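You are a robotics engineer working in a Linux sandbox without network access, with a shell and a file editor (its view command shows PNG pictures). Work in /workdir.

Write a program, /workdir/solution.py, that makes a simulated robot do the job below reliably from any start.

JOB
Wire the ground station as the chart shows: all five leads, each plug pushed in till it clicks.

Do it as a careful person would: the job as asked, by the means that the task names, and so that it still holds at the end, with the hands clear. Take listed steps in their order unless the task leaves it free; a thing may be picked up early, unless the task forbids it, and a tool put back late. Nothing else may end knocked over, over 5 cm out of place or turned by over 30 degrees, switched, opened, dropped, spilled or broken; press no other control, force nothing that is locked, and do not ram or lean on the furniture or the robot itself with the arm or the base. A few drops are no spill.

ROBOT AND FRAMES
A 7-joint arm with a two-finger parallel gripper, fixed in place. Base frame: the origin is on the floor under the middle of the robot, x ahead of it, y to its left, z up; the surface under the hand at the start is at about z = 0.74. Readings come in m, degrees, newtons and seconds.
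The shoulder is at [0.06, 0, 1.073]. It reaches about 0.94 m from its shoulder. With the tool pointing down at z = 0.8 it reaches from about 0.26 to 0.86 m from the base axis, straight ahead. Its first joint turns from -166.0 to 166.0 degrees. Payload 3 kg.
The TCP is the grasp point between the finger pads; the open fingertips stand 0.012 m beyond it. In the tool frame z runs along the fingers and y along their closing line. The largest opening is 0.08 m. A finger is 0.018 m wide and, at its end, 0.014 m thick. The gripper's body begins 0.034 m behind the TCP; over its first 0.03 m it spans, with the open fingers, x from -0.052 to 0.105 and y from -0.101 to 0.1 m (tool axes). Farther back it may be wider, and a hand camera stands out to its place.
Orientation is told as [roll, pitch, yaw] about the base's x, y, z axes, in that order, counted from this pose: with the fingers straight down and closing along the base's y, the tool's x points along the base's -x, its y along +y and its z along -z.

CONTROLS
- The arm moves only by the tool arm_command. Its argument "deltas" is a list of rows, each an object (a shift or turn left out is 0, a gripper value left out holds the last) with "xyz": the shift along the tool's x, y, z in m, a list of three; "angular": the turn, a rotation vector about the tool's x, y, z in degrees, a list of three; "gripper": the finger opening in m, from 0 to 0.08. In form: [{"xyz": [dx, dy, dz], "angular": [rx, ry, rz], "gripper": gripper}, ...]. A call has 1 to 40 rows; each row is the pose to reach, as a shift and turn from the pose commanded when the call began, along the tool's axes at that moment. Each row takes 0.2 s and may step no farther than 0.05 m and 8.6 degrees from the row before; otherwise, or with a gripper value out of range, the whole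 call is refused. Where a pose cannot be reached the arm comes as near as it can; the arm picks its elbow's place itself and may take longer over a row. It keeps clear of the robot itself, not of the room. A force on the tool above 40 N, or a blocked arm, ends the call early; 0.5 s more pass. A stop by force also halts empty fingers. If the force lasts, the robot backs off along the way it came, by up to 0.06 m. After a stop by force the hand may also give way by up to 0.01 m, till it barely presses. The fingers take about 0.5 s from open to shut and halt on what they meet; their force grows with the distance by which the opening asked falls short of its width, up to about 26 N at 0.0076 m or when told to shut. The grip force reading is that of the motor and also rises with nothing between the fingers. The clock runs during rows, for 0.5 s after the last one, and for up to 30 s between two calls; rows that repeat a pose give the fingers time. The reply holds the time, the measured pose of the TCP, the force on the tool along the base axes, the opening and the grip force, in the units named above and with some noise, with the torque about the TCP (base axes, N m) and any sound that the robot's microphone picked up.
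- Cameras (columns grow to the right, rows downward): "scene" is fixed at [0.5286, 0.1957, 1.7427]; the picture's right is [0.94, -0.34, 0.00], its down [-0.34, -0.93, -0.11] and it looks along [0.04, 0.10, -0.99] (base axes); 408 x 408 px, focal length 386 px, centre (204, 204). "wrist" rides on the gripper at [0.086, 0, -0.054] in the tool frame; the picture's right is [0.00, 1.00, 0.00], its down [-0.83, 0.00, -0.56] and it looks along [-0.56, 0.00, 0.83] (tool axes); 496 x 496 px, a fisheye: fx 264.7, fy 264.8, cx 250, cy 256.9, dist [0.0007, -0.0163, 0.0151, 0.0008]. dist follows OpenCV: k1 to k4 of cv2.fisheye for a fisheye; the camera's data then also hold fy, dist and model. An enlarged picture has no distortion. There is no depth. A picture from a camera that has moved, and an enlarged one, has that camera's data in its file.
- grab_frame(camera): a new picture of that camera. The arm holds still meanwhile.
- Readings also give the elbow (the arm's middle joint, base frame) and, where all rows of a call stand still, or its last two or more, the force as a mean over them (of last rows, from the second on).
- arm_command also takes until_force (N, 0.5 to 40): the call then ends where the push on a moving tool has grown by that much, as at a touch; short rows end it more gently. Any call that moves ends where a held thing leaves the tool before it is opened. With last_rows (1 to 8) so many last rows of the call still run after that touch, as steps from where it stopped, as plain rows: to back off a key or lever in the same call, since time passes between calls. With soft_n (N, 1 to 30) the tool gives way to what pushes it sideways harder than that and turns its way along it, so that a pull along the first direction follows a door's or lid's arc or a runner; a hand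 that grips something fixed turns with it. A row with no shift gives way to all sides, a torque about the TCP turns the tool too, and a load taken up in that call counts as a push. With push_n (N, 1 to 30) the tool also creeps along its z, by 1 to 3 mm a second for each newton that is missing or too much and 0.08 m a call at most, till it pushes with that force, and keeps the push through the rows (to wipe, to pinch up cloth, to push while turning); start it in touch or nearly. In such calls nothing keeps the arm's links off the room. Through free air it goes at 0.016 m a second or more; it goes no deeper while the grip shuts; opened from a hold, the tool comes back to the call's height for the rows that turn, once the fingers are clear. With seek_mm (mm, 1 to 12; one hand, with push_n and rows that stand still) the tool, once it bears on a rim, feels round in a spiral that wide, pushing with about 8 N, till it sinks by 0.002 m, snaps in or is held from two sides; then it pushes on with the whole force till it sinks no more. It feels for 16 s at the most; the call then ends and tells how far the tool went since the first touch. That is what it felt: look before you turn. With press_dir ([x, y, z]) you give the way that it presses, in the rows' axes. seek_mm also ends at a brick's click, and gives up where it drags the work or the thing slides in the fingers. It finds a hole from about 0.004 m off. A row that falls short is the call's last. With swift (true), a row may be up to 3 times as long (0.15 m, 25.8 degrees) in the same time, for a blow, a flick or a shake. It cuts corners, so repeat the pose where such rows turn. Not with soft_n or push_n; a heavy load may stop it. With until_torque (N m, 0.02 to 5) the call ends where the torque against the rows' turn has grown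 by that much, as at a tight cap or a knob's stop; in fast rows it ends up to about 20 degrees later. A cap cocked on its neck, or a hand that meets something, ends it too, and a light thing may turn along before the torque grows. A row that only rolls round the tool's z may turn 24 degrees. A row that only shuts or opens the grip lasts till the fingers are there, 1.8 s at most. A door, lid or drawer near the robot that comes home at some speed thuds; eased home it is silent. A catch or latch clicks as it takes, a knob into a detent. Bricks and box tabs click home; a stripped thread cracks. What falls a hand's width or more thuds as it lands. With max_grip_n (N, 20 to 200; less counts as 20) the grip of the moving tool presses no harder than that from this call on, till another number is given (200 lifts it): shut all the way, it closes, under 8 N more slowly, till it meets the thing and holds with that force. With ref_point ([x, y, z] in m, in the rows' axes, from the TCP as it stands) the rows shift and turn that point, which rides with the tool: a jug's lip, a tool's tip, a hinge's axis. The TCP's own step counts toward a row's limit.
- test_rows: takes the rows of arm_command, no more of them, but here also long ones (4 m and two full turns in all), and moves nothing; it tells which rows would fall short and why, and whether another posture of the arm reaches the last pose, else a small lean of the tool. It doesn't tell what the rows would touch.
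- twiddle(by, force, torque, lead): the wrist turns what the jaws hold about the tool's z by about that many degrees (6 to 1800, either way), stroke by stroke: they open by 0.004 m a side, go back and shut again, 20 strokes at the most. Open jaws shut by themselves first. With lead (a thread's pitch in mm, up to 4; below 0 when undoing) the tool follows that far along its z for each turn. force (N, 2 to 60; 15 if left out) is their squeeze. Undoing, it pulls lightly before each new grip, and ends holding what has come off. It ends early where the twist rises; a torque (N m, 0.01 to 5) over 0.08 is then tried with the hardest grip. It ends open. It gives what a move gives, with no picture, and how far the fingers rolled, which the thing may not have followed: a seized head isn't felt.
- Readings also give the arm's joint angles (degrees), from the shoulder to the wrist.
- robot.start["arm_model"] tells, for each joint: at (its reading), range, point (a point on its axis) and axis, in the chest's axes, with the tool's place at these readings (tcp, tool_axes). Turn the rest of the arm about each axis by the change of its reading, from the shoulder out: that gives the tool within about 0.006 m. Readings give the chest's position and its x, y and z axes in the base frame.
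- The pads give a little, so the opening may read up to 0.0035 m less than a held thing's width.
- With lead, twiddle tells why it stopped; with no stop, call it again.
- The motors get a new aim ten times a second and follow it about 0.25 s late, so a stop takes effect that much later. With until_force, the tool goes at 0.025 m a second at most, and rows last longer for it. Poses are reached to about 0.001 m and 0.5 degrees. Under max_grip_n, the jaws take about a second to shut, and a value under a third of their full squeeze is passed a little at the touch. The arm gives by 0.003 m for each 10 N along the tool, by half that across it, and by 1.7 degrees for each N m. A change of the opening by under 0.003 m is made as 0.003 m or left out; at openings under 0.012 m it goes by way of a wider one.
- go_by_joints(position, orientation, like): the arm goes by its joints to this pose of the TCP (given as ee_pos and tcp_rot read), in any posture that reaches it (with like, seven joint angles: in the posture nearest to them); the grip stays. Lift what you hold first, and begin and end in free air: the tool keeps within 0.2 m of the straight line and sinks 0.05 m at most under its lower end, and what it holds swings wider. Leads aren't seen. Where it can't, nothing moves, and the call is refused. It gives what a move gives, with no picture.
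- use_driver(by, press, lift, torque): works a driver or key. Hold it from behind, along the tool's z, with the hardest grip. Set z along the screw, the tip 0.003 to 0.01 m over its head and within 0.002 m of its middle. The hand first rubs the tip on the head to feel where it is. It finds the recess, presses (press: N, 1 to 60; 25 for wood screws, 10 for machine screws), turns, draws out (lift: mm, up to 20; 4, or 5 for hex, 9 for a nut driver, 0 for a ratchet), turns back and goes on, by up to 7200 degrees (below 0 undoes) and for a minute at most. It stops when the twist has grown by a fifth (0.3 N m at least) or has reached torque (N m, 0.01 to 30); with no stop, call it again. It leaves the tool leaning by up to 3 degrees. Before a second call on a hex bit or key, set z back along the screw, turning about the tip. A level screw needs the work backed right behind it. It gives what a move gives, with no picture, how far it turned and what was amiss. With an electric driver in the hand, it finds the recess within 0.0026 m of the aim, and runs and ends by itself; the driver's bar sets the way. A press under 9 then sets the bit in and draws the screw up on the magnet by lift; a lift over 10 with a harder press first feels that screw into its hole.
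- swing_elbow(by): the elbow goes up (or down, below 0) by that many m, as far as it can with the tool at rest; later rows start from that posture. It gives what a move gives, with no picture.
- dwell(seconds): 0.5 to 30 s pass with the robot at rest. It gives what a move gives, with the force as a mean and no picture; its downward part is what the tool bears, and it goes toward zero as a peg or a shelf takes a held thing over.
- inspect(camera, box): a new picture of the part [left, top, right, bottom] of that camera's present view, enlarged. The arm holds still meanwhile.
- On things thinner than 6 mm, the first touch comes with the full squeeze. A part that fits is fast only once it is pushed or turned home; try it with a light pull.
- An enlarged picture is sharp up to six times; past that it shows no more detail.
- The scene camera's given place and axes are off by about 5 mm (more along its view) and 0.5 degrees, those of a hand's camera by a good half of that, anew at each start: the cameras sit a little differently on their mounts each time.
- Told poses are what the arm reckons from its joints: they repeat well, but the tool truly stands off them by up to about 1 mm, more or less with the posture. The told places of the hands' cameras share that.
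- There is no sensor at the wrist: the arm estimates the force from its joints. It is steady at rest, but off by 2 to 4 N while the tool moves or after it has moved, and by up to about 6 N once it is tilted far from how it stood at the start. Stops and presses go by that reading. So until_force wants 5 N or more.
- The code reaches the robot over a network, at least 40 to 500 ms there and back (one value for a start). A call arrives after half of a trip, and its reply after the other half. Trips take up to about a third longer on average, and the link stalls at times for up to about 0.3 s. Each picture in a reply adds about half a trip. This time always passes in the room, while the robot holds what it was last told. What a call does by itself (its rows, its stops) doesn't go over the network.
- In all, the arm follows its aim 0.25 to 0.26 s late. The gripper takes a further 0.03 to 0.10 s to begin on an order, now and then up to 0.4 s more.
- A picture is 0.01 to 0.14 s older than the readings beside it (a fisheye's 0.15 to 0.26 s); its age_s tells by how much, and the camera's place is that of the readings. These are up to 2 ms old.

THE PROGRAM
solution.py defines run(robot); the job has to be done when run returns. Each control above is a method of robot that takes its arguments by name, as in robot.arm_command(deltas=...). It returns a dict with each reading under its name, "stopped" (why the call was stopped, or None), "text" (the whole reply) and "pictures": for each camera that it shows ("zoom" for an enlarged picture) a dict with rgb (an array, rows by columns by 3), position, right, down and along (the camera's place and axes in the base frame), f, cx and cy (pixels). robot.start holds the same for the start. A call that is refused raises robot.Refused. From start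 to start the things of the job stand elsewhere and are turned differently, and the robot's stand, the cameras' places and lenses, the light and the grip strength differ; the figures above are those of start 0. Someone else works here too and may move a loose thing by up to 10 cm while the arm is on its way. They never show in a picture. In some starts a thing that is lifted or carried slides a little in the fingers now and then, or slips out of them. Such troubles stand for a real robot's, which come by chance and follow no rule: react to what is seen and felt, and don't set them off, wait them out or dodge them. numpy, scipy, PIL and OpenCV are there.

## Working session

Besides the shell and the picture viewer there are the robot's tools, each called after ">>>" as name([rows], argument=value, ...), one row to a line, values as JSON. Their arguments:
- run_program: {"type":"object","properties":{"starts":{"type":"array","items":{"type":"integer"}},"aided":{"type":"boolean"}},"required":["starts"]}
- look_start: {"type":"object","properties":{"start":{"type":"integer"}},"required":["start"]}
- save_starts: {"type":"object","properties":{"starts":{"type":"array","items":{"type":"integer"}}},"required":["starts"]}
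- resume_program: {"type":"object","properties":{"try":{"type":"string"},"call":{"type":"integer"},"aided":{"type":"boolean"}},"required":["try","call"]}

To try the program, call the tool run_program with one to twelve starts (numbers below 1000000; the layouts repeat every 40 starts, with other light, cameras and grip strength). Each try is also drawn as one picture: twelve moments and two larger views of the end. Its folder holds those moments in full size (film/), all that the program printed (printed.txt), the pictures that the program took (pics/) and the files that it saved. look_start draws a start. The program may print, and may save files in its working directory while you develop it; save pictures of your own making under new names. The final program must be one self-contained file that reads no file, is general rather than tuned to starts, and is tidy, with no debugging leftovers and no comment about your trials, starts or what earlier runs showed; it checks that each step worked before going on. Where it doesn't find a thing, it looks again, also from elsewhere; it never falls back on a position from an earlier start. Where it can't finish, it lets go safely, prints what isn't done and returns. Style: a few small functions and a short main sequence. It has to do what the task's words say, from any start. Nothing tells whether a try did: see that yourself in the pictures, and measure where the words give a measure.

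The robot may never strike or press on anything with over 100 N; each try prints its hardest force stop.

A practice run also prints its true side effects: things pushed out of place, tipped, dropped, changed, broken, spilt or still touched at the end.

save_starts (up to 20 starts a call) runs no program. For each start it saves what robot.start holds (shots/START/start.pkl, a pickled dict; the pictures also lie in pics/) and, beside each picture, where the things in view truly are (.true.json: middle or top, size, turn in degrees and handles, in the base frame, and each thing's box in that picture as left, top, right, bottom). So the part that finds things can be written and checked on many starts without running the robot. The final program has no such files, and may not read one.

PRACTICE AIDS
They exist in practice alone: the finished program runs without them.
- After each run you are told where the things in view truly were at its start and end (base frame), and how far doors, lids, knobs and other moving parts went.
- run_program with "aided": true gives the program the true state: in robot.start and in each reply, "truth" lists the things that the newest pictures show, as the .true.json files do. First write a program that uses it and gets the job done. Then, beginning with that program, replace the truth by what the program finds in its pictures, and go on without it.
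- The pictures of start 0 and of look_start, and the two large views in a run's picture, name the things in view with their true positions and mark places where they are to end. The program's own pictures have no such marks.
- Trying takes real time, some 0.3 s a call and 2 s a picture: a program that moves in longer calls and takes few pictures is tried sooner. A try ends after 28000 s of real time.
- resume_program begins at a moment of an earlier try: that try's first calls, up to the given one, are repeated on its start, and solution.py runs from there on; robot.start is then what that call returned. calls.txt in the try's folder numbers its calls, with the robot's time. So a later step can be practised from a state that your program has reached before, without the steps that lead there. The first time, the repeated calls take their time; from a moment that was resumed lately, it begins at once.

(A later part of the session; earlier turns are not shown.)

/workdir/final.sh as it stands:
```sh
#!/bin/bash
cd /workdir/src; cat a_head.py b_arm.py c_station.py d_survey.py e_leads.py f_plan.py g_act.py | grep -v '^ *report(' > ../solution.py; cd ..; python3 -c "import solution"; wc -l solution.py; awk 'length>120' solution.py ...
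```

```bash
cd /workdir && ./final.sh; cp solution.py tmp/final_cur.py; cat solution.py | sed -n 1,420p
```

```text
1264 solution.py
"""Wires the ground station: five leads, each plug pushed into its socket till it clicks.

Lengths are in metres and angles in degrees. Past the survey, everything is planned in the
station's frame: the origin lies on the table under the first socket, x runs along the row of
boxes, y into their front and z up. A heading of 0 points straight at that front.
"""
import copy
import itertools
import re
from collections import namedtuple

import cv2
import numpy as np
from scipy import ndimage
from scipy.optimize import least_squares
from scipy.spatial.transform import Rotation

MM = 0.001
X, Y, Z = np.eye(3)
TABLE, SHOULDER = 0.74, np.array([0.06, 0, 1.073])

# Kinds of plug: its body, its metal nose, and the white bezel of the socket that takes it.
Kind = namedtuple('Kind', 'round width height body nose nose_width nose_height bezel')
JACK = Kind(True, 10 * MM, 10 * MM, 27 * MM, 13 * MM, 3.5 * MM, 3.5 * MM, (12.2 * MM, 12.2 * MM))
BARREL = Kind(True, 11 * MM, 11 * MM, 28 * MM, 9 * MM, 5.5 * MM, 5.5 * MM, (13.2 * MM, 13.2 * MM))
USB_C = Kind(False, 13 * MM, 8 * MM, 23 * MM, 6.5 * MM, 8.3 * MM, 2.5 * MM, (15.3 * MM, 10.2 * MM))
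USB_A = Kind(False, 17 * MM, 9 * MM, 27 * MM, 8.5 * MM, 12 * MM, 4.5 * MM, (19.2 * MM, 11.2 * MM))
HDMI = Kind(False, 21 * MM, 11 * MM, 29 * MM, 8.5 * MM, 14 * MM, 4.5 * MM, (23.4 * MM, 13.3 * MM))
RELIEF, CABLE = 9 * MM, 4 * MM

# The chart: each socket, its place along the row, and the lead and plug that it gets.
Socket = namedtuple('Socket', 'name x colour kind')
SOCKETS = [Socket('receiver VIDEO OUT', 0.000, 'yellow', JACK),
           Socket('receiver 9 V IN', 0.046, 'red', BARREL),
           Socket('recorder VIDEO IN', 0.100, 'yellow', JACK),
           Socket('recorder 5 V IN', 0.146, 'white', USB_C),
           Socket('recorder SCREEN OUT', 0.192, 'blue', HDMI),
           Socket('power unit 9 V OUT', 0.245, 'red', BARREL),
           Socket('power unit 5 V OUT', 0.291, 'white', USB_A),
           Socket('power unit 12 V OUT', 0.337, 'black', BARREL),
           Socket('monitor SCREEN IN', 0.398, 'blue', HDMI),
           Socket('monitor 12 V IN', 0.450, 'black', BARREL)]
SOCKET_Z, BOX_TOP, BOX_DEPTH = 0.036, 0.062, 0.064
BOXES = {'red': (-0.025, 0.071), 'grey': (0.076, 0.216), 'green': (0.221, 0.361),
         'black': (0.366, 0.481)}


# ---------------------------------------------------------------- frames and pictures

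def pose(place=(0, 0, 0), turn=np.eye(3)):
    matrix = np.eye(4)
    matrix[:3, :3], matrix[:3, 3] = turn, place
    return matrix


def euler(order, *angles):
    return Rotation.from_euler(order, np.squeeze(angles), degrees=True).as_matrix()


def apply(matrix, points):
    return np.asarray(points) @ matrix[:3, :3].T + matrix[:3, 3]


def yaw_of(frame):
    return np.degrees(np.arctan2(frame[1, 0], frame[0, 0]))


def pitch_of(frame):
    return np.degrees(np.arcsin(frame[2, 1]))


def hand(place, heading=0.0, lean=0.0):
    """The tool's pose with the camera behind the fingers, which lean ahead along the heading."""
    return pose(place, euler('yz', -lean, heading + 90) @ np.diag([-1.0, 1.0, -1.0]))


def ramp(value, low, high):
    return np.clip((value - low) / (high - low), 0, 1)


class View:
    """A picture with its camera, whose told pose is corrected by `mount` and put into `frame`."""

    def __init__(self, picture, frame=np.eye(4), mount=np.eye(4)):
        self.picture = picture
        axes = np.array([picture['right'], picture['down'], picture['along']]).T
        self.camera = np.linalg.inv(frame) @ pose(picture['position'], axes) @ mount
        self.eye = self.camera[:3, 3]

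    def project(self, points):
        lens = self.picture
        local = (np.asarray(points) - self.eye) @ self.camera[:3, :3]
        if lens.get('model') == 'fisheye':
            radius = np.maximum(np.hypot(local[..., 0], local[..., 1]), 1e-9)
            angle = np.minimum(np.arctan2(radius, local[..., 2]), 1.5)
            scale = angle * np.polyval([*lens['dist'][::-1], 1], angle ** 2) / radius
        else:
            scale = 1 / np.maximum(local[..., 2], 1e-6)
        focal = np.array([lens['f'], lens.get('fy', lens['f'])])
        return local[..., :2] * scale[..., None] * focal + (lens['cx'], lens['cy'])

    def sample(self, points):
        """The colours seen at a grid of points, black where they lie outside the picture."""
        pixels = np.clip(self.project(points), -1e4, 1e4).astype(np.float32)
        return cv2.remap(self.picture['rgb'].astype(np.float32), pixels, None, cv2.INTER_LINEAR)


def grid(origin, across, columns, down, rows):
    return origin + columns[None, :, None] * across + rows[:, None, None] * down


def span(half, step):
    count = int(round(half / step))
    return np.arange(-count, count + 1) * step


# ---------------------------------------------------------------- the arm

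def heading_of(tool):
    """The tool's heading, counted within the range that the wrist can turn through."""
    return (np.degrees(np.arctan2(-tool[1, 1], -tool[0, 1])) + 150) % 360 - 150


def between(start, end, step):
    """Poses from start to end, no farther apart than `step` and than a row may turn."""
    swing = heading_of(end) - heading_of(start)
    tilt = Rotation.from_matrix(start[:3, :3].T @ euler('z', -swing) @ end[:3, :3]).as_rotvec()
    shift = end[:3, 3] - start[:3, 3]
    turn = abs(swing) + np.degrees(np.linalg.norm(tilt))
    count = max(1, int(np.ceil(max(np.linalg.norm(shift) / step, turn / 8) - 1e-6)))
    return [pose(start[:3, 3] + part * shift, euler('z', part * swing) @ start[:3, :3]
                 @ Rotation.from_rotvec(part * tilt).as_matrix())
            for part in np.arange(1, count + 1) / count]


def shifted(tool, by):
    return pose(by) @ tool


class Arm:
    """Moves the tool and takes wrist pictures, in the frame of the station."""

    def __init__(self, robot):
        self.robot, self.reading = robot, robot.start
        self.frame, self.mount, self.tip = np.eye(4), np.eye(4), np.eye(4)
        self.command = self.measured
        self.lens = robot.start['pictures']['wrist']
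        self.camera = np.linalg.inv(self.command) @ View(self.lens).camera
        self.heard = []

    @property
    def told(self):
        turn = euler('xyz', self.reading['tcp_rot']) @ np.diag([-1.0, 1.0, -1.0])
        return pose(self.reading['ee_pos'], turn)

    @property
    def measured(self):
        return np.linalg.inv(self.frame) @ self.told @ self.tip

    @property
    def gap(self):
        return self.reading['finger_gap']

    def calibrate(self, frame, mount, tip):
        """Sets the station's frame, and how the camera and the fingers are off their told poses."""
        self.command = np.linalg.inv(frame) @ self.frame @ self.command @ np.linalg.inv(self.tip) @ tip
        self.frame, self.mount, self.tip = frame, mount, tip

    def overreach(self, tool):
        """How far the wrist would lie beyond the arm's reach, and the way out from the shoulder."""
        tool = self.frame @ tool
        outward = (tool[:3, 3] - SHOULDER) * (1, 1, 0)
        outward /= np.linalg.norm(outward)
        aside = outward - (outward @ tool[:3, 2]) * tool[:3, 2]
        wrist = tool[:3, 3] - 0.207 * tool[:3, 2] - 0.088 * aside / np.linalg.norm(aside)
        return np.linalg.norm(wrist - SHOULDER) - 0.708, outward @ self.frame[:3, :3]

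    def within_reach(self, tool):
        excess, outward = self.overreach(tool)
        return shifted(tool, -max(excess, 0) * outward)

    def listen(self, reply):
        """Notes the sounds of plugs: a snap as one goes home, a pop as one comes out."""
        for line in reply['text'].splitlines():
            if line.startswith('heard'):
                self.heard += re.findall('snap|pop', line)
        return reply

    def send(self, path, grip=None, **options):
        """One call along the path; tells whether it ran to its end."""
        steps = [self.tip @ np.linalg.inv(self.command) @ point @ np.linalg.inv(self.tip) for point in path]
        rows = [{'xyz': step[:3, 3].tolist(),
                 'angular': Rotation.from_matrix(step[:3, :3]).as_rotvec(degrees=True).tolist()}
                for step in steps]
        if grip is not None:
            rows = [dict(row, gripper=float(grip)) for row in rows]
        self.reading = self.listen(self.robot.arm_command(deltas=rows, **options))
        ended = self.reading['stopped'] or 'out of reach' in self.reading['text']
        self.command = self.measured if ended else path[-1]
        return not ended

    def move(self, *targets, step=0.03, rest=0, **options):
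        """Goes through the targets and stays for `rest` rows; tells whether nothing stopped it."""
        path = [self.command]
        for target in targets:
            path += between(path[-1], target, step)
        path = path[1:] + [path[-1]] * rest
        return all(self.send(path[first:first + 20], **options) for first in range(0, len(path), 20))

    def trim(self, target, within=0.3 * MM):
        """Takes out what the tool's measured place is still off the target."""
        for _ in range(3):
            error = target[:3, 3] - self.measured[:3, 3]
            if not within < np.linalg.norm(error) < 5 * MM:
                break
            self.move(shifted(self.command, error), rest=1)

    def view(self, picture):
        return View(picture, self.frame, self.mount)

    def look(self, points):
        """An enlarged wrist picture of the given points."""
        camera = self.told @ self.camera
        lens = dict(self.lens, position=camera[:3, 3], right=camera[:3, 0], down=camera[:3, 1],
                    along=camera[:3, 2])
        pixels = self.view(lens).project(np.reshape(points, (-1, 3)))
        size = np.array(lens['rgb'].shape[1::-1]) - 1
        half = np.clip(np.ptp(pixels, axis=0).max() / 2, 42, size.min() // 2)
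        middle = np.clip((pixels.min(0) + pixels.max(0)) / 2, half, size - half)
        box = [int(value) for value in (*(middle - half), *(middle + half))]
        return self.view(self.listen(self.robot.inspect(camera='wrist', box=box))['pictures']['zoom'])


def corners(centre, half):
    return np.asarray(centre) + (np.indices((2, 2, 2)).reshape(3, -1).T * 2 - 1) * half


# ---------------------------------------------------------------- finding the station

def box_colours(rgb):
    """How much each pixel looks like the top of each of the four boxes."""
    red, green, blue = np.moveaxis(rgb, -1, 0)
    total = red + green + blue + 30
    seen = total > 45
    plain = ramp(blue / (np.maximum(red, green) + 5), 0.75, 0.9) * seen
    return {'red': ramp((red - np.maximum(green, blue)) / total, 0.15, 0.3),
            'green': ramp((green - np.maximum(red, blue)) / total, 0.02, 0.07),
            'grey': plain * ramp(total, 620, 520),
            'black': plain * ramp(total, 450, 330)}


def box_stencil(colour, yaw, step):
    """Weights that reward a box's colour on its top and punish it just behind and beside it."""
    offsets = span(0.3, step)
    local = grid(0, X, offsets, Y, offsets) @ euler('z', yaw) + (0.228, 0, 0)
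    left, right = BOXES[colour]
    beyond = np.maximum(np.maximum(left - local[..., 0], local[..., 0] - right),
                        local[..., 1] - BOX_DEPTH)
    top = (beyond < 0) & (local[..., 1] > 0)
    rim = (beyond > 0) & (beyond < 0.03) & (local[..., 1] > 0)
    if colour in ('red', 'green'):
        return (top / top.sum() - 0.7 * rim / rim.sum()).astype(np.float32)
    return (0.4 * top / top.sum()).astype(np.float32)


def find_boxes(views, centre, half, step, yaws):
    """The score and frame of the best match of the row of boxes, facing the robot."""
    points = grid(np.array([*centre[:2], TABLE + BOX_TOP]), X, span(half, step), Y, span(half, step))
    looks = [box_colours(view.sample(points)) for view in views]
    maps = {colour: np.mean([look[colour] for look in looks], 0, np.float32) for colour in BOXES}
    best = (0, None)
    for yaw in yaws:
        turn = euler('z', yaw)
        score = sum(cv2.filter2D(maps[colour], -1, box_stencil(colour, yaw, step),
                                 borderType=cv2.BORDER_CONSTANT) for colour in BOXES)
        score[points @ turn[:, 1] < 0.3] = 0
        if score.max() > best[0]:
            middle = points[np.unravel_index(score.argmax(), score.shape)]
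            best = (score.max(), pose(middle - turn @ (0.228, 0, BOX_TOP), turn))
    return best


# A known point, on the station or (with the tool's pose) on the hand, and where a picture shows it.
Sighting = namedtuple('Sighting', 'point tool picture pixel')
PAD_CORNER = np.array([9, 9.4, 9.7]) * MM


def mouth(socket):
    return np.array([socket.x, 0, SOCKET_Z])


def bezel_match(view, socket, reach, step):
    """How well the socket's white bezel fits at each shift within `reach` on the boxes' front."""
    width, height = socket.kind.bezel
    across, down = span(width / 2 + 2 * MM, step)[None], span(height / 2 + 2 * MM, step)[:, None]
    outside = (np.hypot(across, down) - width / 2 if socket.kind.round
               else np.maximum(abs(across) - width / 2, abs(down) - height / 2))
    bezel = ramp(outside, 0.3 * MM, -0.3 * MM) * ramp(outside, -3.6 * MM, -2.8 * MM)
    front = view.sample(grid(mouth(socket), X, span(across.max() + reach, step),
                             Z, span(down.max() + reach, step)))
    return cv2.matchTemplate(front.min(2), bezel.astype(np.float32), cv2.TM_CCOEFF_NORMED)


def peak(score, step):
    """Where a map of shifts along x and z peaks, between its cells."""
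    row, column = np.clip(np.unravel_index(score.argmax(), score.shape), 1, len(score) - 2)
    fine = [0.5 * (a - c) / min(a - 2 * b + c, -1e-6)
            for a, b, c in (score[row, column - 1:column + 2], score[row - 1:row + 2, column])]
    across, up = (np.array([column, row]) + np.clip(fine, -1, 1) - len(score) // 2) * step
    return across * X + up * Z


def sight_sockets(view, sockets, reach):
    """A sighting of each of the sockets whose bezel shows clearly."""
    shift = peak(sum(np.maximum(bezel_match(view, socket, reach, 0.5 * MM), 0) ** 2
                     for socket in sockets), 0.5 * MM)
    near = copy.copy(view)
    near.eye = view.eye - shift
    scores = [(socket, bezel_match(near, socket, 4 * MM, 0.2 * MM)) for socket in sockets]
    return [Sighting(mouth(socket), None, view.picture,
                     near.project(mouth(socket) + peak(score, 0.2 * MM)))
            for socket, score in scores if score.max() > 0.78]


def sight_fingers(arm, gap):
    """Sightings of the corners at the fingertips where the dark pads meet the white fingers."""
    arm.move(arm.command, rest=3, grip=gap)
    tool, step, sightings = arm.told, 0.2 * MM, []
    tips = corners(PAD_CORNER * (1, 0, 1), (0, gap / 2 + 0.024, 0.012))
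    picture = arm.look(apply(arm.measured, tips)).picture
    view = View(picture, tool, arm.mount)
    across, down = np.meshgrid(span(6 * MM, step), span(6 * MM, step))
    pattern = np.where((down > 0) | (across > 4.8 * MM), 0.5, across > 0).astype(np.float32)
    for side in (-1, 1):
        corner = (PAD_CORNER + arm.gap / 2 * Y) * (1, side, 1)
        seen = view.sample(grid(corner, side * Y, span(14 * MM, step), Z, span(14 * MM, step)))
        score = cv2.matchTemplate(seen.mean(2), pattern, cv2.TM_CCOEFF_NORMED)
        outward, _, deeper = peak(score, step)
        if score.max() > 0.7:
            sightings.append(Sighting(corner, tool, picture,
                                      view.project(corner + (0, side * outward, deeper))))
    return sightings


def adjust(arm, sightings):
    """Fits the station's frame, the camera's mount and the fingers' place; gives the misfit."""
    def unpack(x):
        shift, turn, camera_shift, camera_turn, fingers = x.reshape(5, 3)
        frame = pose(arm.frame[:3, 3] + shift * MM, euler('xyz', turn + (0, 0, yaw_of(arm.frame))))
        return frame, pose(camera_shift * MM, euler('xyz', camera_turn)), pose(fingers * MM)

    def misfit(x):
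        frame, mount, tip = unpack(x)
        errors = []
        for point, tool, picture, pixel in sightings:
            view = View(picture, frame if tool is None else tool @ tip, mount)
            scale = np.linalg.norm(point - view.eye) / picture['f'] / MM
            errors += list((view.project(point) - pixel) * scale * (1 if tool is None else 3))
        spread = np.array([30, 30, 30, 0.02, 0.1, 5, 4, 4, 4, 0.4, 0.4, 0.4, 1, 1, 1])
        return np.array([*errors, *(0.2 * x / spread), 0.2 * (frame[2, 3] - TABLE) / MM])

    fit = least_squares(misfit, np.zeros(15), loss='soft_l1', f_scale=0.4)
    arm.calibrate(*unpack(fit.x))
    return np.sqrt(np.mean(fit.fun[:2 * len(sightings)] ** 2)) * MM


def survey(arm):
    """Looks at the sockets from several sides, to fix their places and the camera's mount."""
    arm.move(hand((0.225, -0.12, 0.24)), rest=2, grip=0.08)
    whole = View(arm.robot.grab_frame(camera='wrist')['pictures']['wrist'])
    score, frame = find_boxes([whole], apply(arm.frame, (0.228, 0, 0)), 0.36, 0.004,
                              yaw_of(arm.frame) + np.arange(-12, 13))
    if score < 1.3:
        return False
    arm.calibrate(frame, np.eye(4), np.eye(4))
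    arm.move(hand((0.225, -0.15, 0.09), 0, -15))
    fingers = sight_fingers(arm, 0.06) + sight_fingers(arm, 0.02)
    arm.move(arm.command, grip=0.08)
    sightings = []
    for x, heading, lean in [(0.225, 0, 25), (0.06, 0, 25), (0.06, 25, 0), (0.06, -25, 0),
                             (0.19, 25, 0), (0.27, -25, 0), (0.39, 0, 25), (0.39, 25, 5),
                             (0.39, -25, 5)]:
        place = (x, 0, 0.09 + 0.001 * lean) - 0.055 * euler('z', heading) @ Y
        arm.move(arm.within_reach(hand(place, heading, lean)), rest=2)
        sockets = [socket for socket in SOCKETS if abs(socket.x - x) < 0.09]
        view = arm.look([corners(mouth(socket), (0.015, 0, 0.015)) for socket in sockets])
        sightings += sight_sockets(view, sockets, 0.008 if len(sightings) > 4 else 0.02)
        error = adjust(arm, sightings + fingers) if sightings else np.inf
    return len(sightings) >= 16 and len(fingers) >= 3 and error < 0.7 * MM


def find_station(arm):
    """Sets the arm's frame to the station's; looks again from higher up and round about."""
    robot, start = arm.robot, arm.measured
    views = [View(picture) for picture in robot.start['pictures'].values()]
    for swing in (0, -40, 40, None):
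        score, frame = max((find_boxes(some, (0.2, 0), 0.95, 0.008, range(-180, 180, 4))
                            for some in (views, views[:1], views[1:])), key=lambda found: found[0])
        if score > 1.0:
            arm.calibrate(frame, np.eye(4), np.eye(4))
            if survey(arm):
                return True
        if swing is not None:
            lookout = pose(0.08 * Z, euler('z', swing)) @ start
            arm.move(shifted(arm.command, 0.1 * Z), np.linalg.inv(arm.frame) @ lookout, rest=2)
            views = [View(robot.grab_frame(camera=name)['pictures'][name])
                     for name in ('scene', 'wrist')]
    return False


# ---------------------------------------------------------------- seeing the leads

COLOURS = ['yellow', 'red', 'white', 'blue', 'black']


def shades(rgb):
    """Each pixel's lightness, and its blue and its red against its green, on a log scale."""
    red, green, blue = np.moveaxis(np.log(cv2.GaussianBlur(rgb.astype(np.float32), (0, 0), 0.6) + 8), -1, 0)
    return np.dstack([red, blue - green, red - green])
```

```bash
cd /workdir && cat solution.py | sed -n 421,810p
```

```text
def against_table(rgb):
    """The shades less those of the bare wood round about."""
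    full = shades(rgb)
    small = full[::4, ::4]
    wood = (abs(small[..., 1] + 0.33) < 0.2) & (abs(small[..., 2] - 0.16) < 0.2) & (small[..., 0] > 4.5)
    table = middle = np.median(small[wood], 0) if wood.any() else np.float32([5.2, -0.3, 0.15])
    for _ in range(3):
        wood = (abs(small - table) < (0.45, 0.09, 0.07)).all(2)[..., None].astype(np.float32)
        weight = cv2.GaussianBlur(wood, (0, 0), 7)[..., None]
        table = (cv2.GaussianBlur(small * wood, (0, 0), 7) + 0.01 * middle) / (weight + 0.01)
    return full - cv2.resize(table, full.shape[1::-1])


def lead_colours(rgb):
    """How much each pixel looks like each of the leads."""
    light, blue, red = np.moveaxis(against_table(rgb), -1, 0)
    cool = blue - red
    reddish, bluish = ramp(red, 0.15, 0.55), ramp(cool, 0.5, 0.7)
    yellowish = ramp(blue, -0.15, -0.52) * ramp(red, 0.35, 0.2) * ramp(light, -0.7, -0.5)
    pale = ramp(cool, 0.1, 0.24) * ramp(light, -0.5, -0.3)
    dark = ramp(2.5 * cool - light, 0.5, 0.85) * ramp(light, -0.3, -0.5) * ramp(cool, -0.2, -0.05)
    return np.array([yellowish, reddish, pale * (1 - bluish), bluish, dark * (1 - bluish)], np.float32)


class LeadView(View):
    """A view that is sorted into the colours of the leads."""

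    def __init__(self, view):
        self.picture, self.camera, self.eye = view.picture, view.camera, view.eye
        self.colours = lead_colours(self.picture['rgb'])

    def likeness(self, points):
        """For each colour, how much of it is seen at a grid of points; NaN outside the picture."""
        pixels = np.clip(self.project(points), -1e4, 1e4).astype(np.float32)
        return np.array([cv2.remap(layer, pixels, None, cv2.INTER_LINEAR, borderValue=np.nan)
                         for layer in self.colours])


def agreed(views, points):
    """The mean likeness over the views that show each point, and the least sign of any lead."""
    seen = np.array([view.likeness(points) for view in views])
    count = np.isfinite(seen[:, 0]).sum(0)
    least = np.nan_to_num(seen.sum(1), nan=9).min(0)
    return np.nansum(seen, 0) / np.maximum(count, 1), np.where(count > 1, least, 0)


def carve(views, flat, floor):
    """Points over a level grid that every view shows as part of a lead, and the colour of each."""
    points, colours = [], []
    for height in np.arange(2, 48, 3) * MM:
        layer = flat + height * Z
        mean, least = agreed(views, layer)
        solid = (least > 0.45) & (mean.max(0) > 0.55) & (layer[..., 1] < -0.004 - 0.55 * height)
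        solid &= ~(floor & (mean.argmax(0) == COLOURS.index('black')))
        points.append(layer[solid])
        colours.append(ndimage.uniform_filter(mean * solid, (1, 3, 3)).argmax(0)[solid])
    return np.vstack(points), np.array(COLOURS)[np.concatenate(colours)]


# A plug's pose has its origin in the middle of its body, and its y axis out through its nose.
Plug = namedtuple('Plug', 'colour kind pose score')


def propped(plug):
    """Whether its cable holds the plug up off the table."""
    return abs(pitch_of(plug.pose)) > 8 or plug.pose[2, 3] > 0.011


def dangling(plug):
    """Whether the plug hangs in the air."""
    return plug.pose[2, 3] > 0.02


def plug_parts(kind):
    """Points whose hulls make up a plug's body and its strain relief."""
    turn = np.linspace(0, 2 * np.pi, 16, endpoint=False)
    circle = np.outer(np.cos(turn), X) + np.outer(np.sin(turn), Z)
    half, edge = np.array([kind.width, kind.body, kind.height]) / 2, 1.4 * MM
    if kind.round:
        body = [circle * (half[0] - less) + side * (half[1] - edge + less) * Y
                for side in (-1, 1) for less in (0, edge)]
    else:
        body = [corners((0, 0, 0), half - 0.6 * edge * (1 - axis)) for axis in (X, Y, Z)]
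    relief = [circle * 3.5 * MM - half[1] * Y, circle * 2.7 * MM - (half[1] + RELIEF) * Y]
    return np.vstack(body), np.vstack(relief)


def silhouette(view, parts, place):
    mask = np.zeros(view.colours.shape[1:], np.uint8)
    for part in parts:
        pixels = np.clip(view.project(apply(place, part)), -1e3, 2e3)
        cv2.fillConvexPoly(mask, cv2.convexHull(np.int32(pixels * 16)), 255, cv2.LINE_8, 4)
    return mask


def taken_in(evidence, mask):
    return cv2.mean(evidence, mask)[0] * cv2.countNonZero(mask)


def showing(views, plug):
    return [view for view in views if np.isfinite(view.likeness(plug.pose[None, None, :3, 3])).all()]


def climb(score, steps):
    """Climbs from zero to a peak of the score, by ever smaller steps."""
    x = np.zeros(steps.shape[1])
    best = score(x)
    for size in (2, 1, 0.5, 0.25):
        for _ in range(8):
            trials = x + size * np.vstack([steps, -steps])
            scores = [score(trial) for trial in trials]
            if max(scores) <= best:
                break
            x, best = trials[np.argmax(scores)], max(scores)
    return x


def refine_plug(views, plug):
    """Fits a loose plug's place, height, heading and pitch to the views that show it."""
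    views, parts = showing(views, plug), plug_parts(plug.kind)
    evidence = []
    for view in views:
        own = view.colours[COLOURS.index(plug.colour)]
        table = np.clip(1 - 0.7 * view.colours.sum(0) - 0.3 * own, 0, 1)
        evidence.append((own - table) / max(cv2.countNonZero(silhouette(view, parts, plug.pose)), 1))

    def place(x):
        return plug.pose @ pose(x[:3] * MM, euler('ZX', x[3], x[4]))

    def score(x):
        trial = place(x)
        return sum(taken_in(signs, silhouette(view, parts, trial)) for view, signs in zip(views, evidence))

    sight = np.mean([view.eye for view in views], 0) - plug.pose[:3, 3]
    sight = sight @ plug.pose[:3, :3] / sight[2]
    steps = [(1, 0, 0, 0, 0), (0, 1, 0, 0, 0), (*sight, 0, 0), (0, 0, 0, 3, 0), (0, 0, 0, 0, 4), (*-sight, 0, 4)]
    return plug._replace(pose=place(climb(score, np.array(steps))))


def best_outline(views, plug, parts, moves):
    """Of the given moves of a plug, the one that lays its parts' outline on its colour's edges."""
    views, edges = showing(views, plug), []
    for view in views:
        own = view.colours[COLOURS.index(plug.colour)]
        blur = MM * view.picture['f'] / np.linalg.norm(plug.pose[:3, 3] - view.eye)
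        edges.append(own - cv2.GaussianBlur(own, (0, 0), blur))
    return max(moves, key=lambda move: sum(taken_in(signs, silhouette(view, parts, plug.pose @ move))
                                           for view, signs in zip(views, edges)))


def seated(socket):
    return Plug(socket.colour, socket.kind, pose(mouth(socket) - socket.kind.body / 2 * Y), 1)


def stands_out(views, points, socket):
    """How far out or askew the plug at a socket seems; infinite if none is there."""
    tail = points - mouth(socket) + (socket.kind.body + 6 * MM) * Y
    if np.sum((abs(tail) < (0.007, 0.009, 0.007)).all(1)) < 25:
        return np.inf
    aside, _, up = tail[(abs(tail) < (0.014, 0.009, 0.012)).all(1)].mean(0)
    plug, parts, front = seated(socket), plug_parts(socket.kind), socket.kind.body / 2 * Y
    drawn = best_outline(views, plug, parts, [pose(-out * Y) for out in np.arange(0, 6, 0.25) * MM])
    swung = best_outline(views, plug, parts, [pose(front, euler('z', turn)) @ pose(-front) for turn in range(-12, 13)])
    return max(-drawn[1, 3], 0.45 * MM * abs(yaw_of(swung)), 0.7 * abs(aside), 0.7 * abs(up - 2 * MM) - 1.5 * MM)


def plug_stencil(kind):
    """Points on and about a lying plug, with weights for showing its colour there."""
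    wide, long = kind.width / 2, kind.body / 2
    along = np.linspace(-0.85, 0.85, 7) * long
    groups = [(1.0, [(x * (wide - 1.5 * MM), y) for x in (-1, 0, 1) for y in along]),
              (0.3, [(0, -long - y * MM) for y in (2, 5, 8, 11, 14)]),
              (-0.5, [(x * (wide + 2.5 * MM), y) for x in (-1, 1) for y in along]),
              (-0.4, [(x * wide, long + y * MM) for x in (-0.8, 0.8) for y in (3, 6)]
               + [(0, long + kind.nose + y * MM) for y in (3, 6, 9)]),
              (-0.2, [(x * max(wide - MM, 5.5 * MM), -long - y * MM) for x in (-1, 1) for y in (4, 8)])]
    return (np.array([point for _, points in groups for point in points]),
            np.array([weight / len(points) for weight, points in groups for _ in points]))


def likely_plugs(views, flat, floor, cables, sockets):
    """Whatever looks like a plug for one of the sockets, at a level grid of millimetres."""
    mean = agreed(views, flat)[0] * (flat[..., 1] < -0.008)
    mean[COLOURS.index('black'), floor] = 0
    headings = np.arange(-180, 180, 5)
    for colour, kind in dict.fromkeys((socket.colour, socket.kind) for socket in sockets):
        own = mean[COLOURS.index(colour)]
        likeness = np.pad(own + 0.4 * np.clip(mean.sum(0) - own, 0, 1), 40)
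        cells = np.argwhere((cv2.blur(own, (7, 7)) > 0.5) & (cv2.blur(own, (41, 41)) < 0.6))
        points, weights = plug_stencil(kind)
        offsets = np.rint([points @ euler('z', heading)[:2, :2].T / MM for heading in headings]).astype(int) + 40
        scores = np.array([likeness[cells[:, :1] + offset[:, 1], cells[:, 1:] + offset[:, 0]] @ weights
                           for offset in offsets])
        while scores.size and scores.max() > 0.6:
            turn, cell = np.unravel_index(scores.argmax(), scores.shape)
            place = pose(flat[tuple(cells[cell])], euler('z', headings[turn]))
            yield facing(cables[colour], Plug(colour, kind, place, scores.max()))
            scores[:, np.linalg.norm(cells - cells[cell], axis=1) < 4] = 0


def among_wiring(points):
    """Whether the points lie where the wired leads can hold something up, clear of the boxes' front."""
    x, y, z = points.T
    return (x > -0.03) & (x < 0.5) & (y > -0.2) & (y < 0.02 - z)


def find_plugs(views, field, floor, cables, empty):
    """The plugs for the empty sockets, on the table or hanging over it, the likeliest first."""
    found = list(likely_plugs(views, field + 5 * MM * Z, floor, cables, empty))
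    found += [plug._replace(score=plug.score - 0.2) for height in (25 * MM, 40 * MM)
              for plug in likely_plugs(views, field + height * Z, floor, cables, empty)
              if plug.score > 0.85 and among_wiring(plug.pose[:3, 3])
              and not any(overlap(seated(each), plug) for each in SOCKETS if each not in empty)]
    plugs = []
    for plug in sorted(found, key=lambda plug: -plug.score):
        wanted = sum(fits(plug, socket) for socket in empty) > sum(fits(plug, other) for other in plugs)
        if wanted and not any(overlap(other, plug) for other in plugs):
            plug = refine_plug(views, plug)
            if not any(overlap(other, plug) for other in plugs):
                plugs.append(plug)
    return plugs


def fits(plug, other):
    return (plug.colour, plug.kind) == (other.colour, other.kind)


def overlap(plug, other):
    """Whether the two are sightings of one plug."""
    across, along, _ = apply(np.linalg.inv(plug.pose), other.pose[:3, 3])
    return (plug.colour == other.colour and abs(across) < plug.kind.width / 2 + 3 * MM
            and abs(along) < plug.kind.body / 2 + 8 * MM)


def follow_cable(points, plug):
    """Poses along the plug's cable, a centimetre apart, as far as it can be followed."""
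    place = apply(plug.pose, -(plug.kind.body / 2 + RELIEF - 3 * MM) * Y)
    heading, poses = yaw_of(plug.pose), []
    for _ in range(14):
        near = points[np.linalg.norm((points - place)[:, :2], axis=1) < 0.02]
        support = {}
        for turn in range(-24, 25, 4):
            across, along, _ = ((near - place) @ euler('z', heading + turn)).T
            ahead = (abs(across) < 2.5 * MM) & (along < -4 * MM) & (along > -0.017)
            weight = len(np.unique((near[ahead, :2] / MM).round(), axis=0)) * (1 - abs(turn) / 100)
            support[weight] = heading + turn, near[ahead, 2]
        if max(support) < 3:
            break
        heading, heights = support[max(support)]
        place = place - 0.01 * euler('z', heading) @ Y
        place[2] = CABLE / 2 if heights.min() < 3 * MM else np.median(heights)
        poses.append(pose(place, euler('z', heading)))
    return poses


def facing(points, plug):
    """The plug with its tail where its cable leaves; it scores less if a cable leaves at both ends."""
    turned = plug._replace(pose=plug.pose @ pose(-4 * MM * Y, euler('z', 180)))
    behind, ahead = (len(follow_cable(points, each)) for each in (plug, turned))
    plug = turned if ahead > behind + 2 else plug
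    return plug._replace(score=plug.score - 0.08 * np.clip(min(behind, ahead) - 1, 0, 3))


# The leads as points with colours, the loose plugs, and how far out each socket's plug stands.
Scene = namedtuple('Scene', 'points colours plugs outs')


def scan(arm, shift):
    """Looks over the table in a zigzag, which `shift` moves back and aside."""
    stops = [(-0.01 + 0.105 * count, *((-0.12, -5) if count % 2 else (-0.06, -15))) for count in range(6)]
    views = []
    for x, y, lean in stops if arm.command[0, 3] < 0.25 else stops[::-1]:
        arm.move(arm.within_reach(hand((x + shift / 2, y - shift, 0.18), 0, lean)), rest=1, step=0.045, grip=0.06)
        middle, half = np.clip(1.15 * x - 0.02, 0.06, 0.52), 0.15 + abs(shift)
        views.append(LeadView(arm.look([(middle - half, -0.12, 0), (middle + half, -0.12, 0),
                                        (middle, -0.1 - half, 0), (middle, 0, 0.03)])))
    return views


def make_out(views, bare):
    """What the views show of the leads; `bare` is a socket that was felt to be empty, or None."""
    field = grid(np.array([0.3, -0.15, 0]), X, span(0.38, MM), Y, span(0.15, MM))
    no_wood = (agreed(views, field)[0].sum(0) > 0.5) & (field[..., 1] < -0.012)
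    floor = ndimage.maximum_filter(ndimage.minimum_filter(no_wood, 33), 75)
    points, colours = carve(views, field[::2, ::2], floor[::2, ::2])
    cables = {colour: points[colours == colour] for colour in COLOURS}
    outs = {socket: np.inf if socket == bare else stands_out(views, cables[socket.colour], socket)
            for socket in SOCKETS}
    empty = [socket for socket in SOCKETS if outs[socket] == np.inf]
    return Scene(points, colours, find_plugs(views, field, floor, cables, empty), outs)


def lost_ends(scene):
    """Stand-ins for the plugs of the empty sockets, where their cables lie farthest out of the way."""
    loose = (scene.points[:, 1] < -0.03) & ((scene.points[:, 2] < 0.012) | among_wiring(scene.points))
    for socket in SOCKETS:
        loose &= (abs(scene.points - mouth(socket)) > (0.012, 0.06, 0.014)).any(1) | (scene.outs[socket] == np.inf)
    for colour, kind in dict.fromkeys((each.colour, each.kind) for each in SOCKETS if scene.outs[each] == np.inf):
        points = scene.points[loose & (scene.colours == colour)]
        astray = np.linalg.norm(points - np.clip(points, (0.05, -0.22, 0), (0.5, -0.1, SOCKET_Z)), axis=1)
        for end in points[np.argsort(-astray)][::15]:
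            plugs = [Plug(colour, kind, pose(end, euler('z', heading)) @ pose(-0.01 * Y), 0)
                     for heading in range(0, 360, 20)]
            lengths = [len(follow_cable(points, plug)) for plug in plugs]
            if max(lengths) >= 4:
                yield plugs[np.argmax(lengths)]
                break


# ---------------------------------------------------------------- choosing a grasp

# The fingers come down at `entry` and go on to `tool`; they take the plug itself or its cable.
Grasp = namedtuple('Grasp', 'cost plug tool entry opening by_cable')
FINGER_HALF, FINGER_THICK, FINGERTIP = 9 * MM, 14 * MM, 12 * MM
RIM = np.array([corner for along in np.linspace(-1, 1, 25)
                for corner in ((along, 1, 0), (along, -1, 0), (1, along, 0), (-1, along, 0))])
PALM = MM * np.vstack([RIM * (21, 102, 0) + (0, 0, -34), RIM * (12, 17, 0) + (-41, 0, -46),
                       RIM * (17, 14, 0) + (92, 0, -51)])
# Ways in: how far from the grasp the fingers come down, and whether they slide from there over the lead.
SLIDES = ([(side * far * Y, False) for side in (-1, 1) for far in (0.014, 0.026)]
          + [(far * euler('z', angle) @ Y, True) for angle in range(0, 360, 45) for far in (0.016, 0.03)])


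def walls(scene):
    """What the hand must keep off: the left, right, front and top of each fixed thing."""
    plugs = [(socket.x - socket.kind.width / 2 - 2 * MM, socket.x + socket.kind.width / 2 + 2 * MM,
              -socket.kind.body - RELIEF - 3 * MM, SOCKET_Z + socket.kind.height / 2 + MM)
             for socket in SOCKETS if scene.outs[socket] < np.inf]
    return np.array([(-0.028, 0.484, -3 * MM, BOX_TOP + 1.5 * MM), (-0.1, 1, 0.049, 1), (0.73, 1, -0.08, 1)]
                    + plugs)


def has_room(arm, fixed, tool, opening):
    """Whether the arm reaches that pose with its hand clear of the fixed things."""
    fingers = [RIM * (FINGER_HALF, opening / 2 + FINGER_THICK + flare, 0) + (FINGERTIP - 3.5 * flare) * Z
               for flare in (0, 5 * MM, 11 * MM)]
    x, y, z = apply(tool, np.vstack([PALM, *fingers])).T[..., None]
    left, right, front, top = fixed.T
    return (-125 < heading_of(tool) < 195 and arm.overreach(tool)[0] < 0
            and not np.any((x > left) & (x < right) & (y > front) & (z < top)))


def low_hand(place, heading, lean):
    """The hand with the lowest corner of its fingertips just over the place."""
    tilt = np.radians(lean)
    return hand(place + (FINGERTIP * np.cos(tilt) + FINGER_HALF * np.sin(tilt) + 0.8 * MM) * Z, heading, lean)


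def lean_of(tool):
    return np.degrees(np.arcsin(-tool[2, 0]))


def crowding(points, place, heading, opening, margin=1.5 * MM):
    """For each point, how surely it lies under or between fingers that come down at the place."""
    across, along, _ = ((points - place) @ euler('z', heading)).T
    inside = np.minimum(FINGER_HALF - abs(along), opening / 2 + FINGER_THICK - abs(across))
    return ramp(inside, -margin, margin)


def way_in(points, place, top, heading, opening):
    """The cost and the start of the best way in: straight down, or pushing aside what hangs over."""
    there = crowding(points, place, heading, opening) * (points[:, 2] > place[2] + MM)
    ways = [(0.4 * there.sum(), np.zeros(3))]
    for offset, over in SLIDES if ways[0][0] > 1.5 else []:
        offset = euler('z', heading) @ offset + max((top + 2.5 * MM if over else 5 * MM) - place[2], 0) * Z
        low = points[:, 2] < place[2] + offset[2] + MM
        blocked = there[low].sum() + crowding(points[~low], place + offset, heading, opening).sum()
        ways.append((1 + 50 * np.linalg.norm(offset) + 0.4 * blocked, offset))
    return sorted(ways, key=lambda way: way[0])


def strangers(scene, plug, strip, half_width, within=0.07):
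    """The points round about a strip of the plug's lead, less those of the strip itself."""
    across, along, _ = apply(np.linalg.inv(strip), scene.points).T
    own = (abs(across) < half_width + 3 * MM) & (scene.colours == plug.colour)
    nose = apply(np.linalg.inv(plug.pose), scene.points) - (0, plug.kind.body / 2 + 3 * MM, 0)
    metal = (abs(nose) < (plug.kind.nose_width / 2 + 3 * MM, plug.kind.nose, 8 * MM)).all(1)
    return scene.points[(np.hypot(across, along) < within) & ~own & ~metal]


def grasps(arm, scene, plug, socket):
    """Ways to take the plug, and ways to pinch its cable so as to draw it clear."""
    fixed, width = walls(scene), plug.kind.width
    spots = []
    points = strangers(scene, plug, plug.pose, width / 2)
    level = plug.pose[2, 3] - 0.009 if dangling(plug) else 0
    for along, rise, skew in itertools.product((-3, 0, -7), (0, 4.3), (0, -10, 10, -20, 20, -32, 32)):
        place = apply(plug.pose, along * MM * Y) * (1, 1, 0) + (level + rise * MM) * Z
        cost = abs(along + 2) / 4 + (skew / 16) ** 2 + 0.7 * rise + 20 * max(0.9 - plug.score, 0)
```

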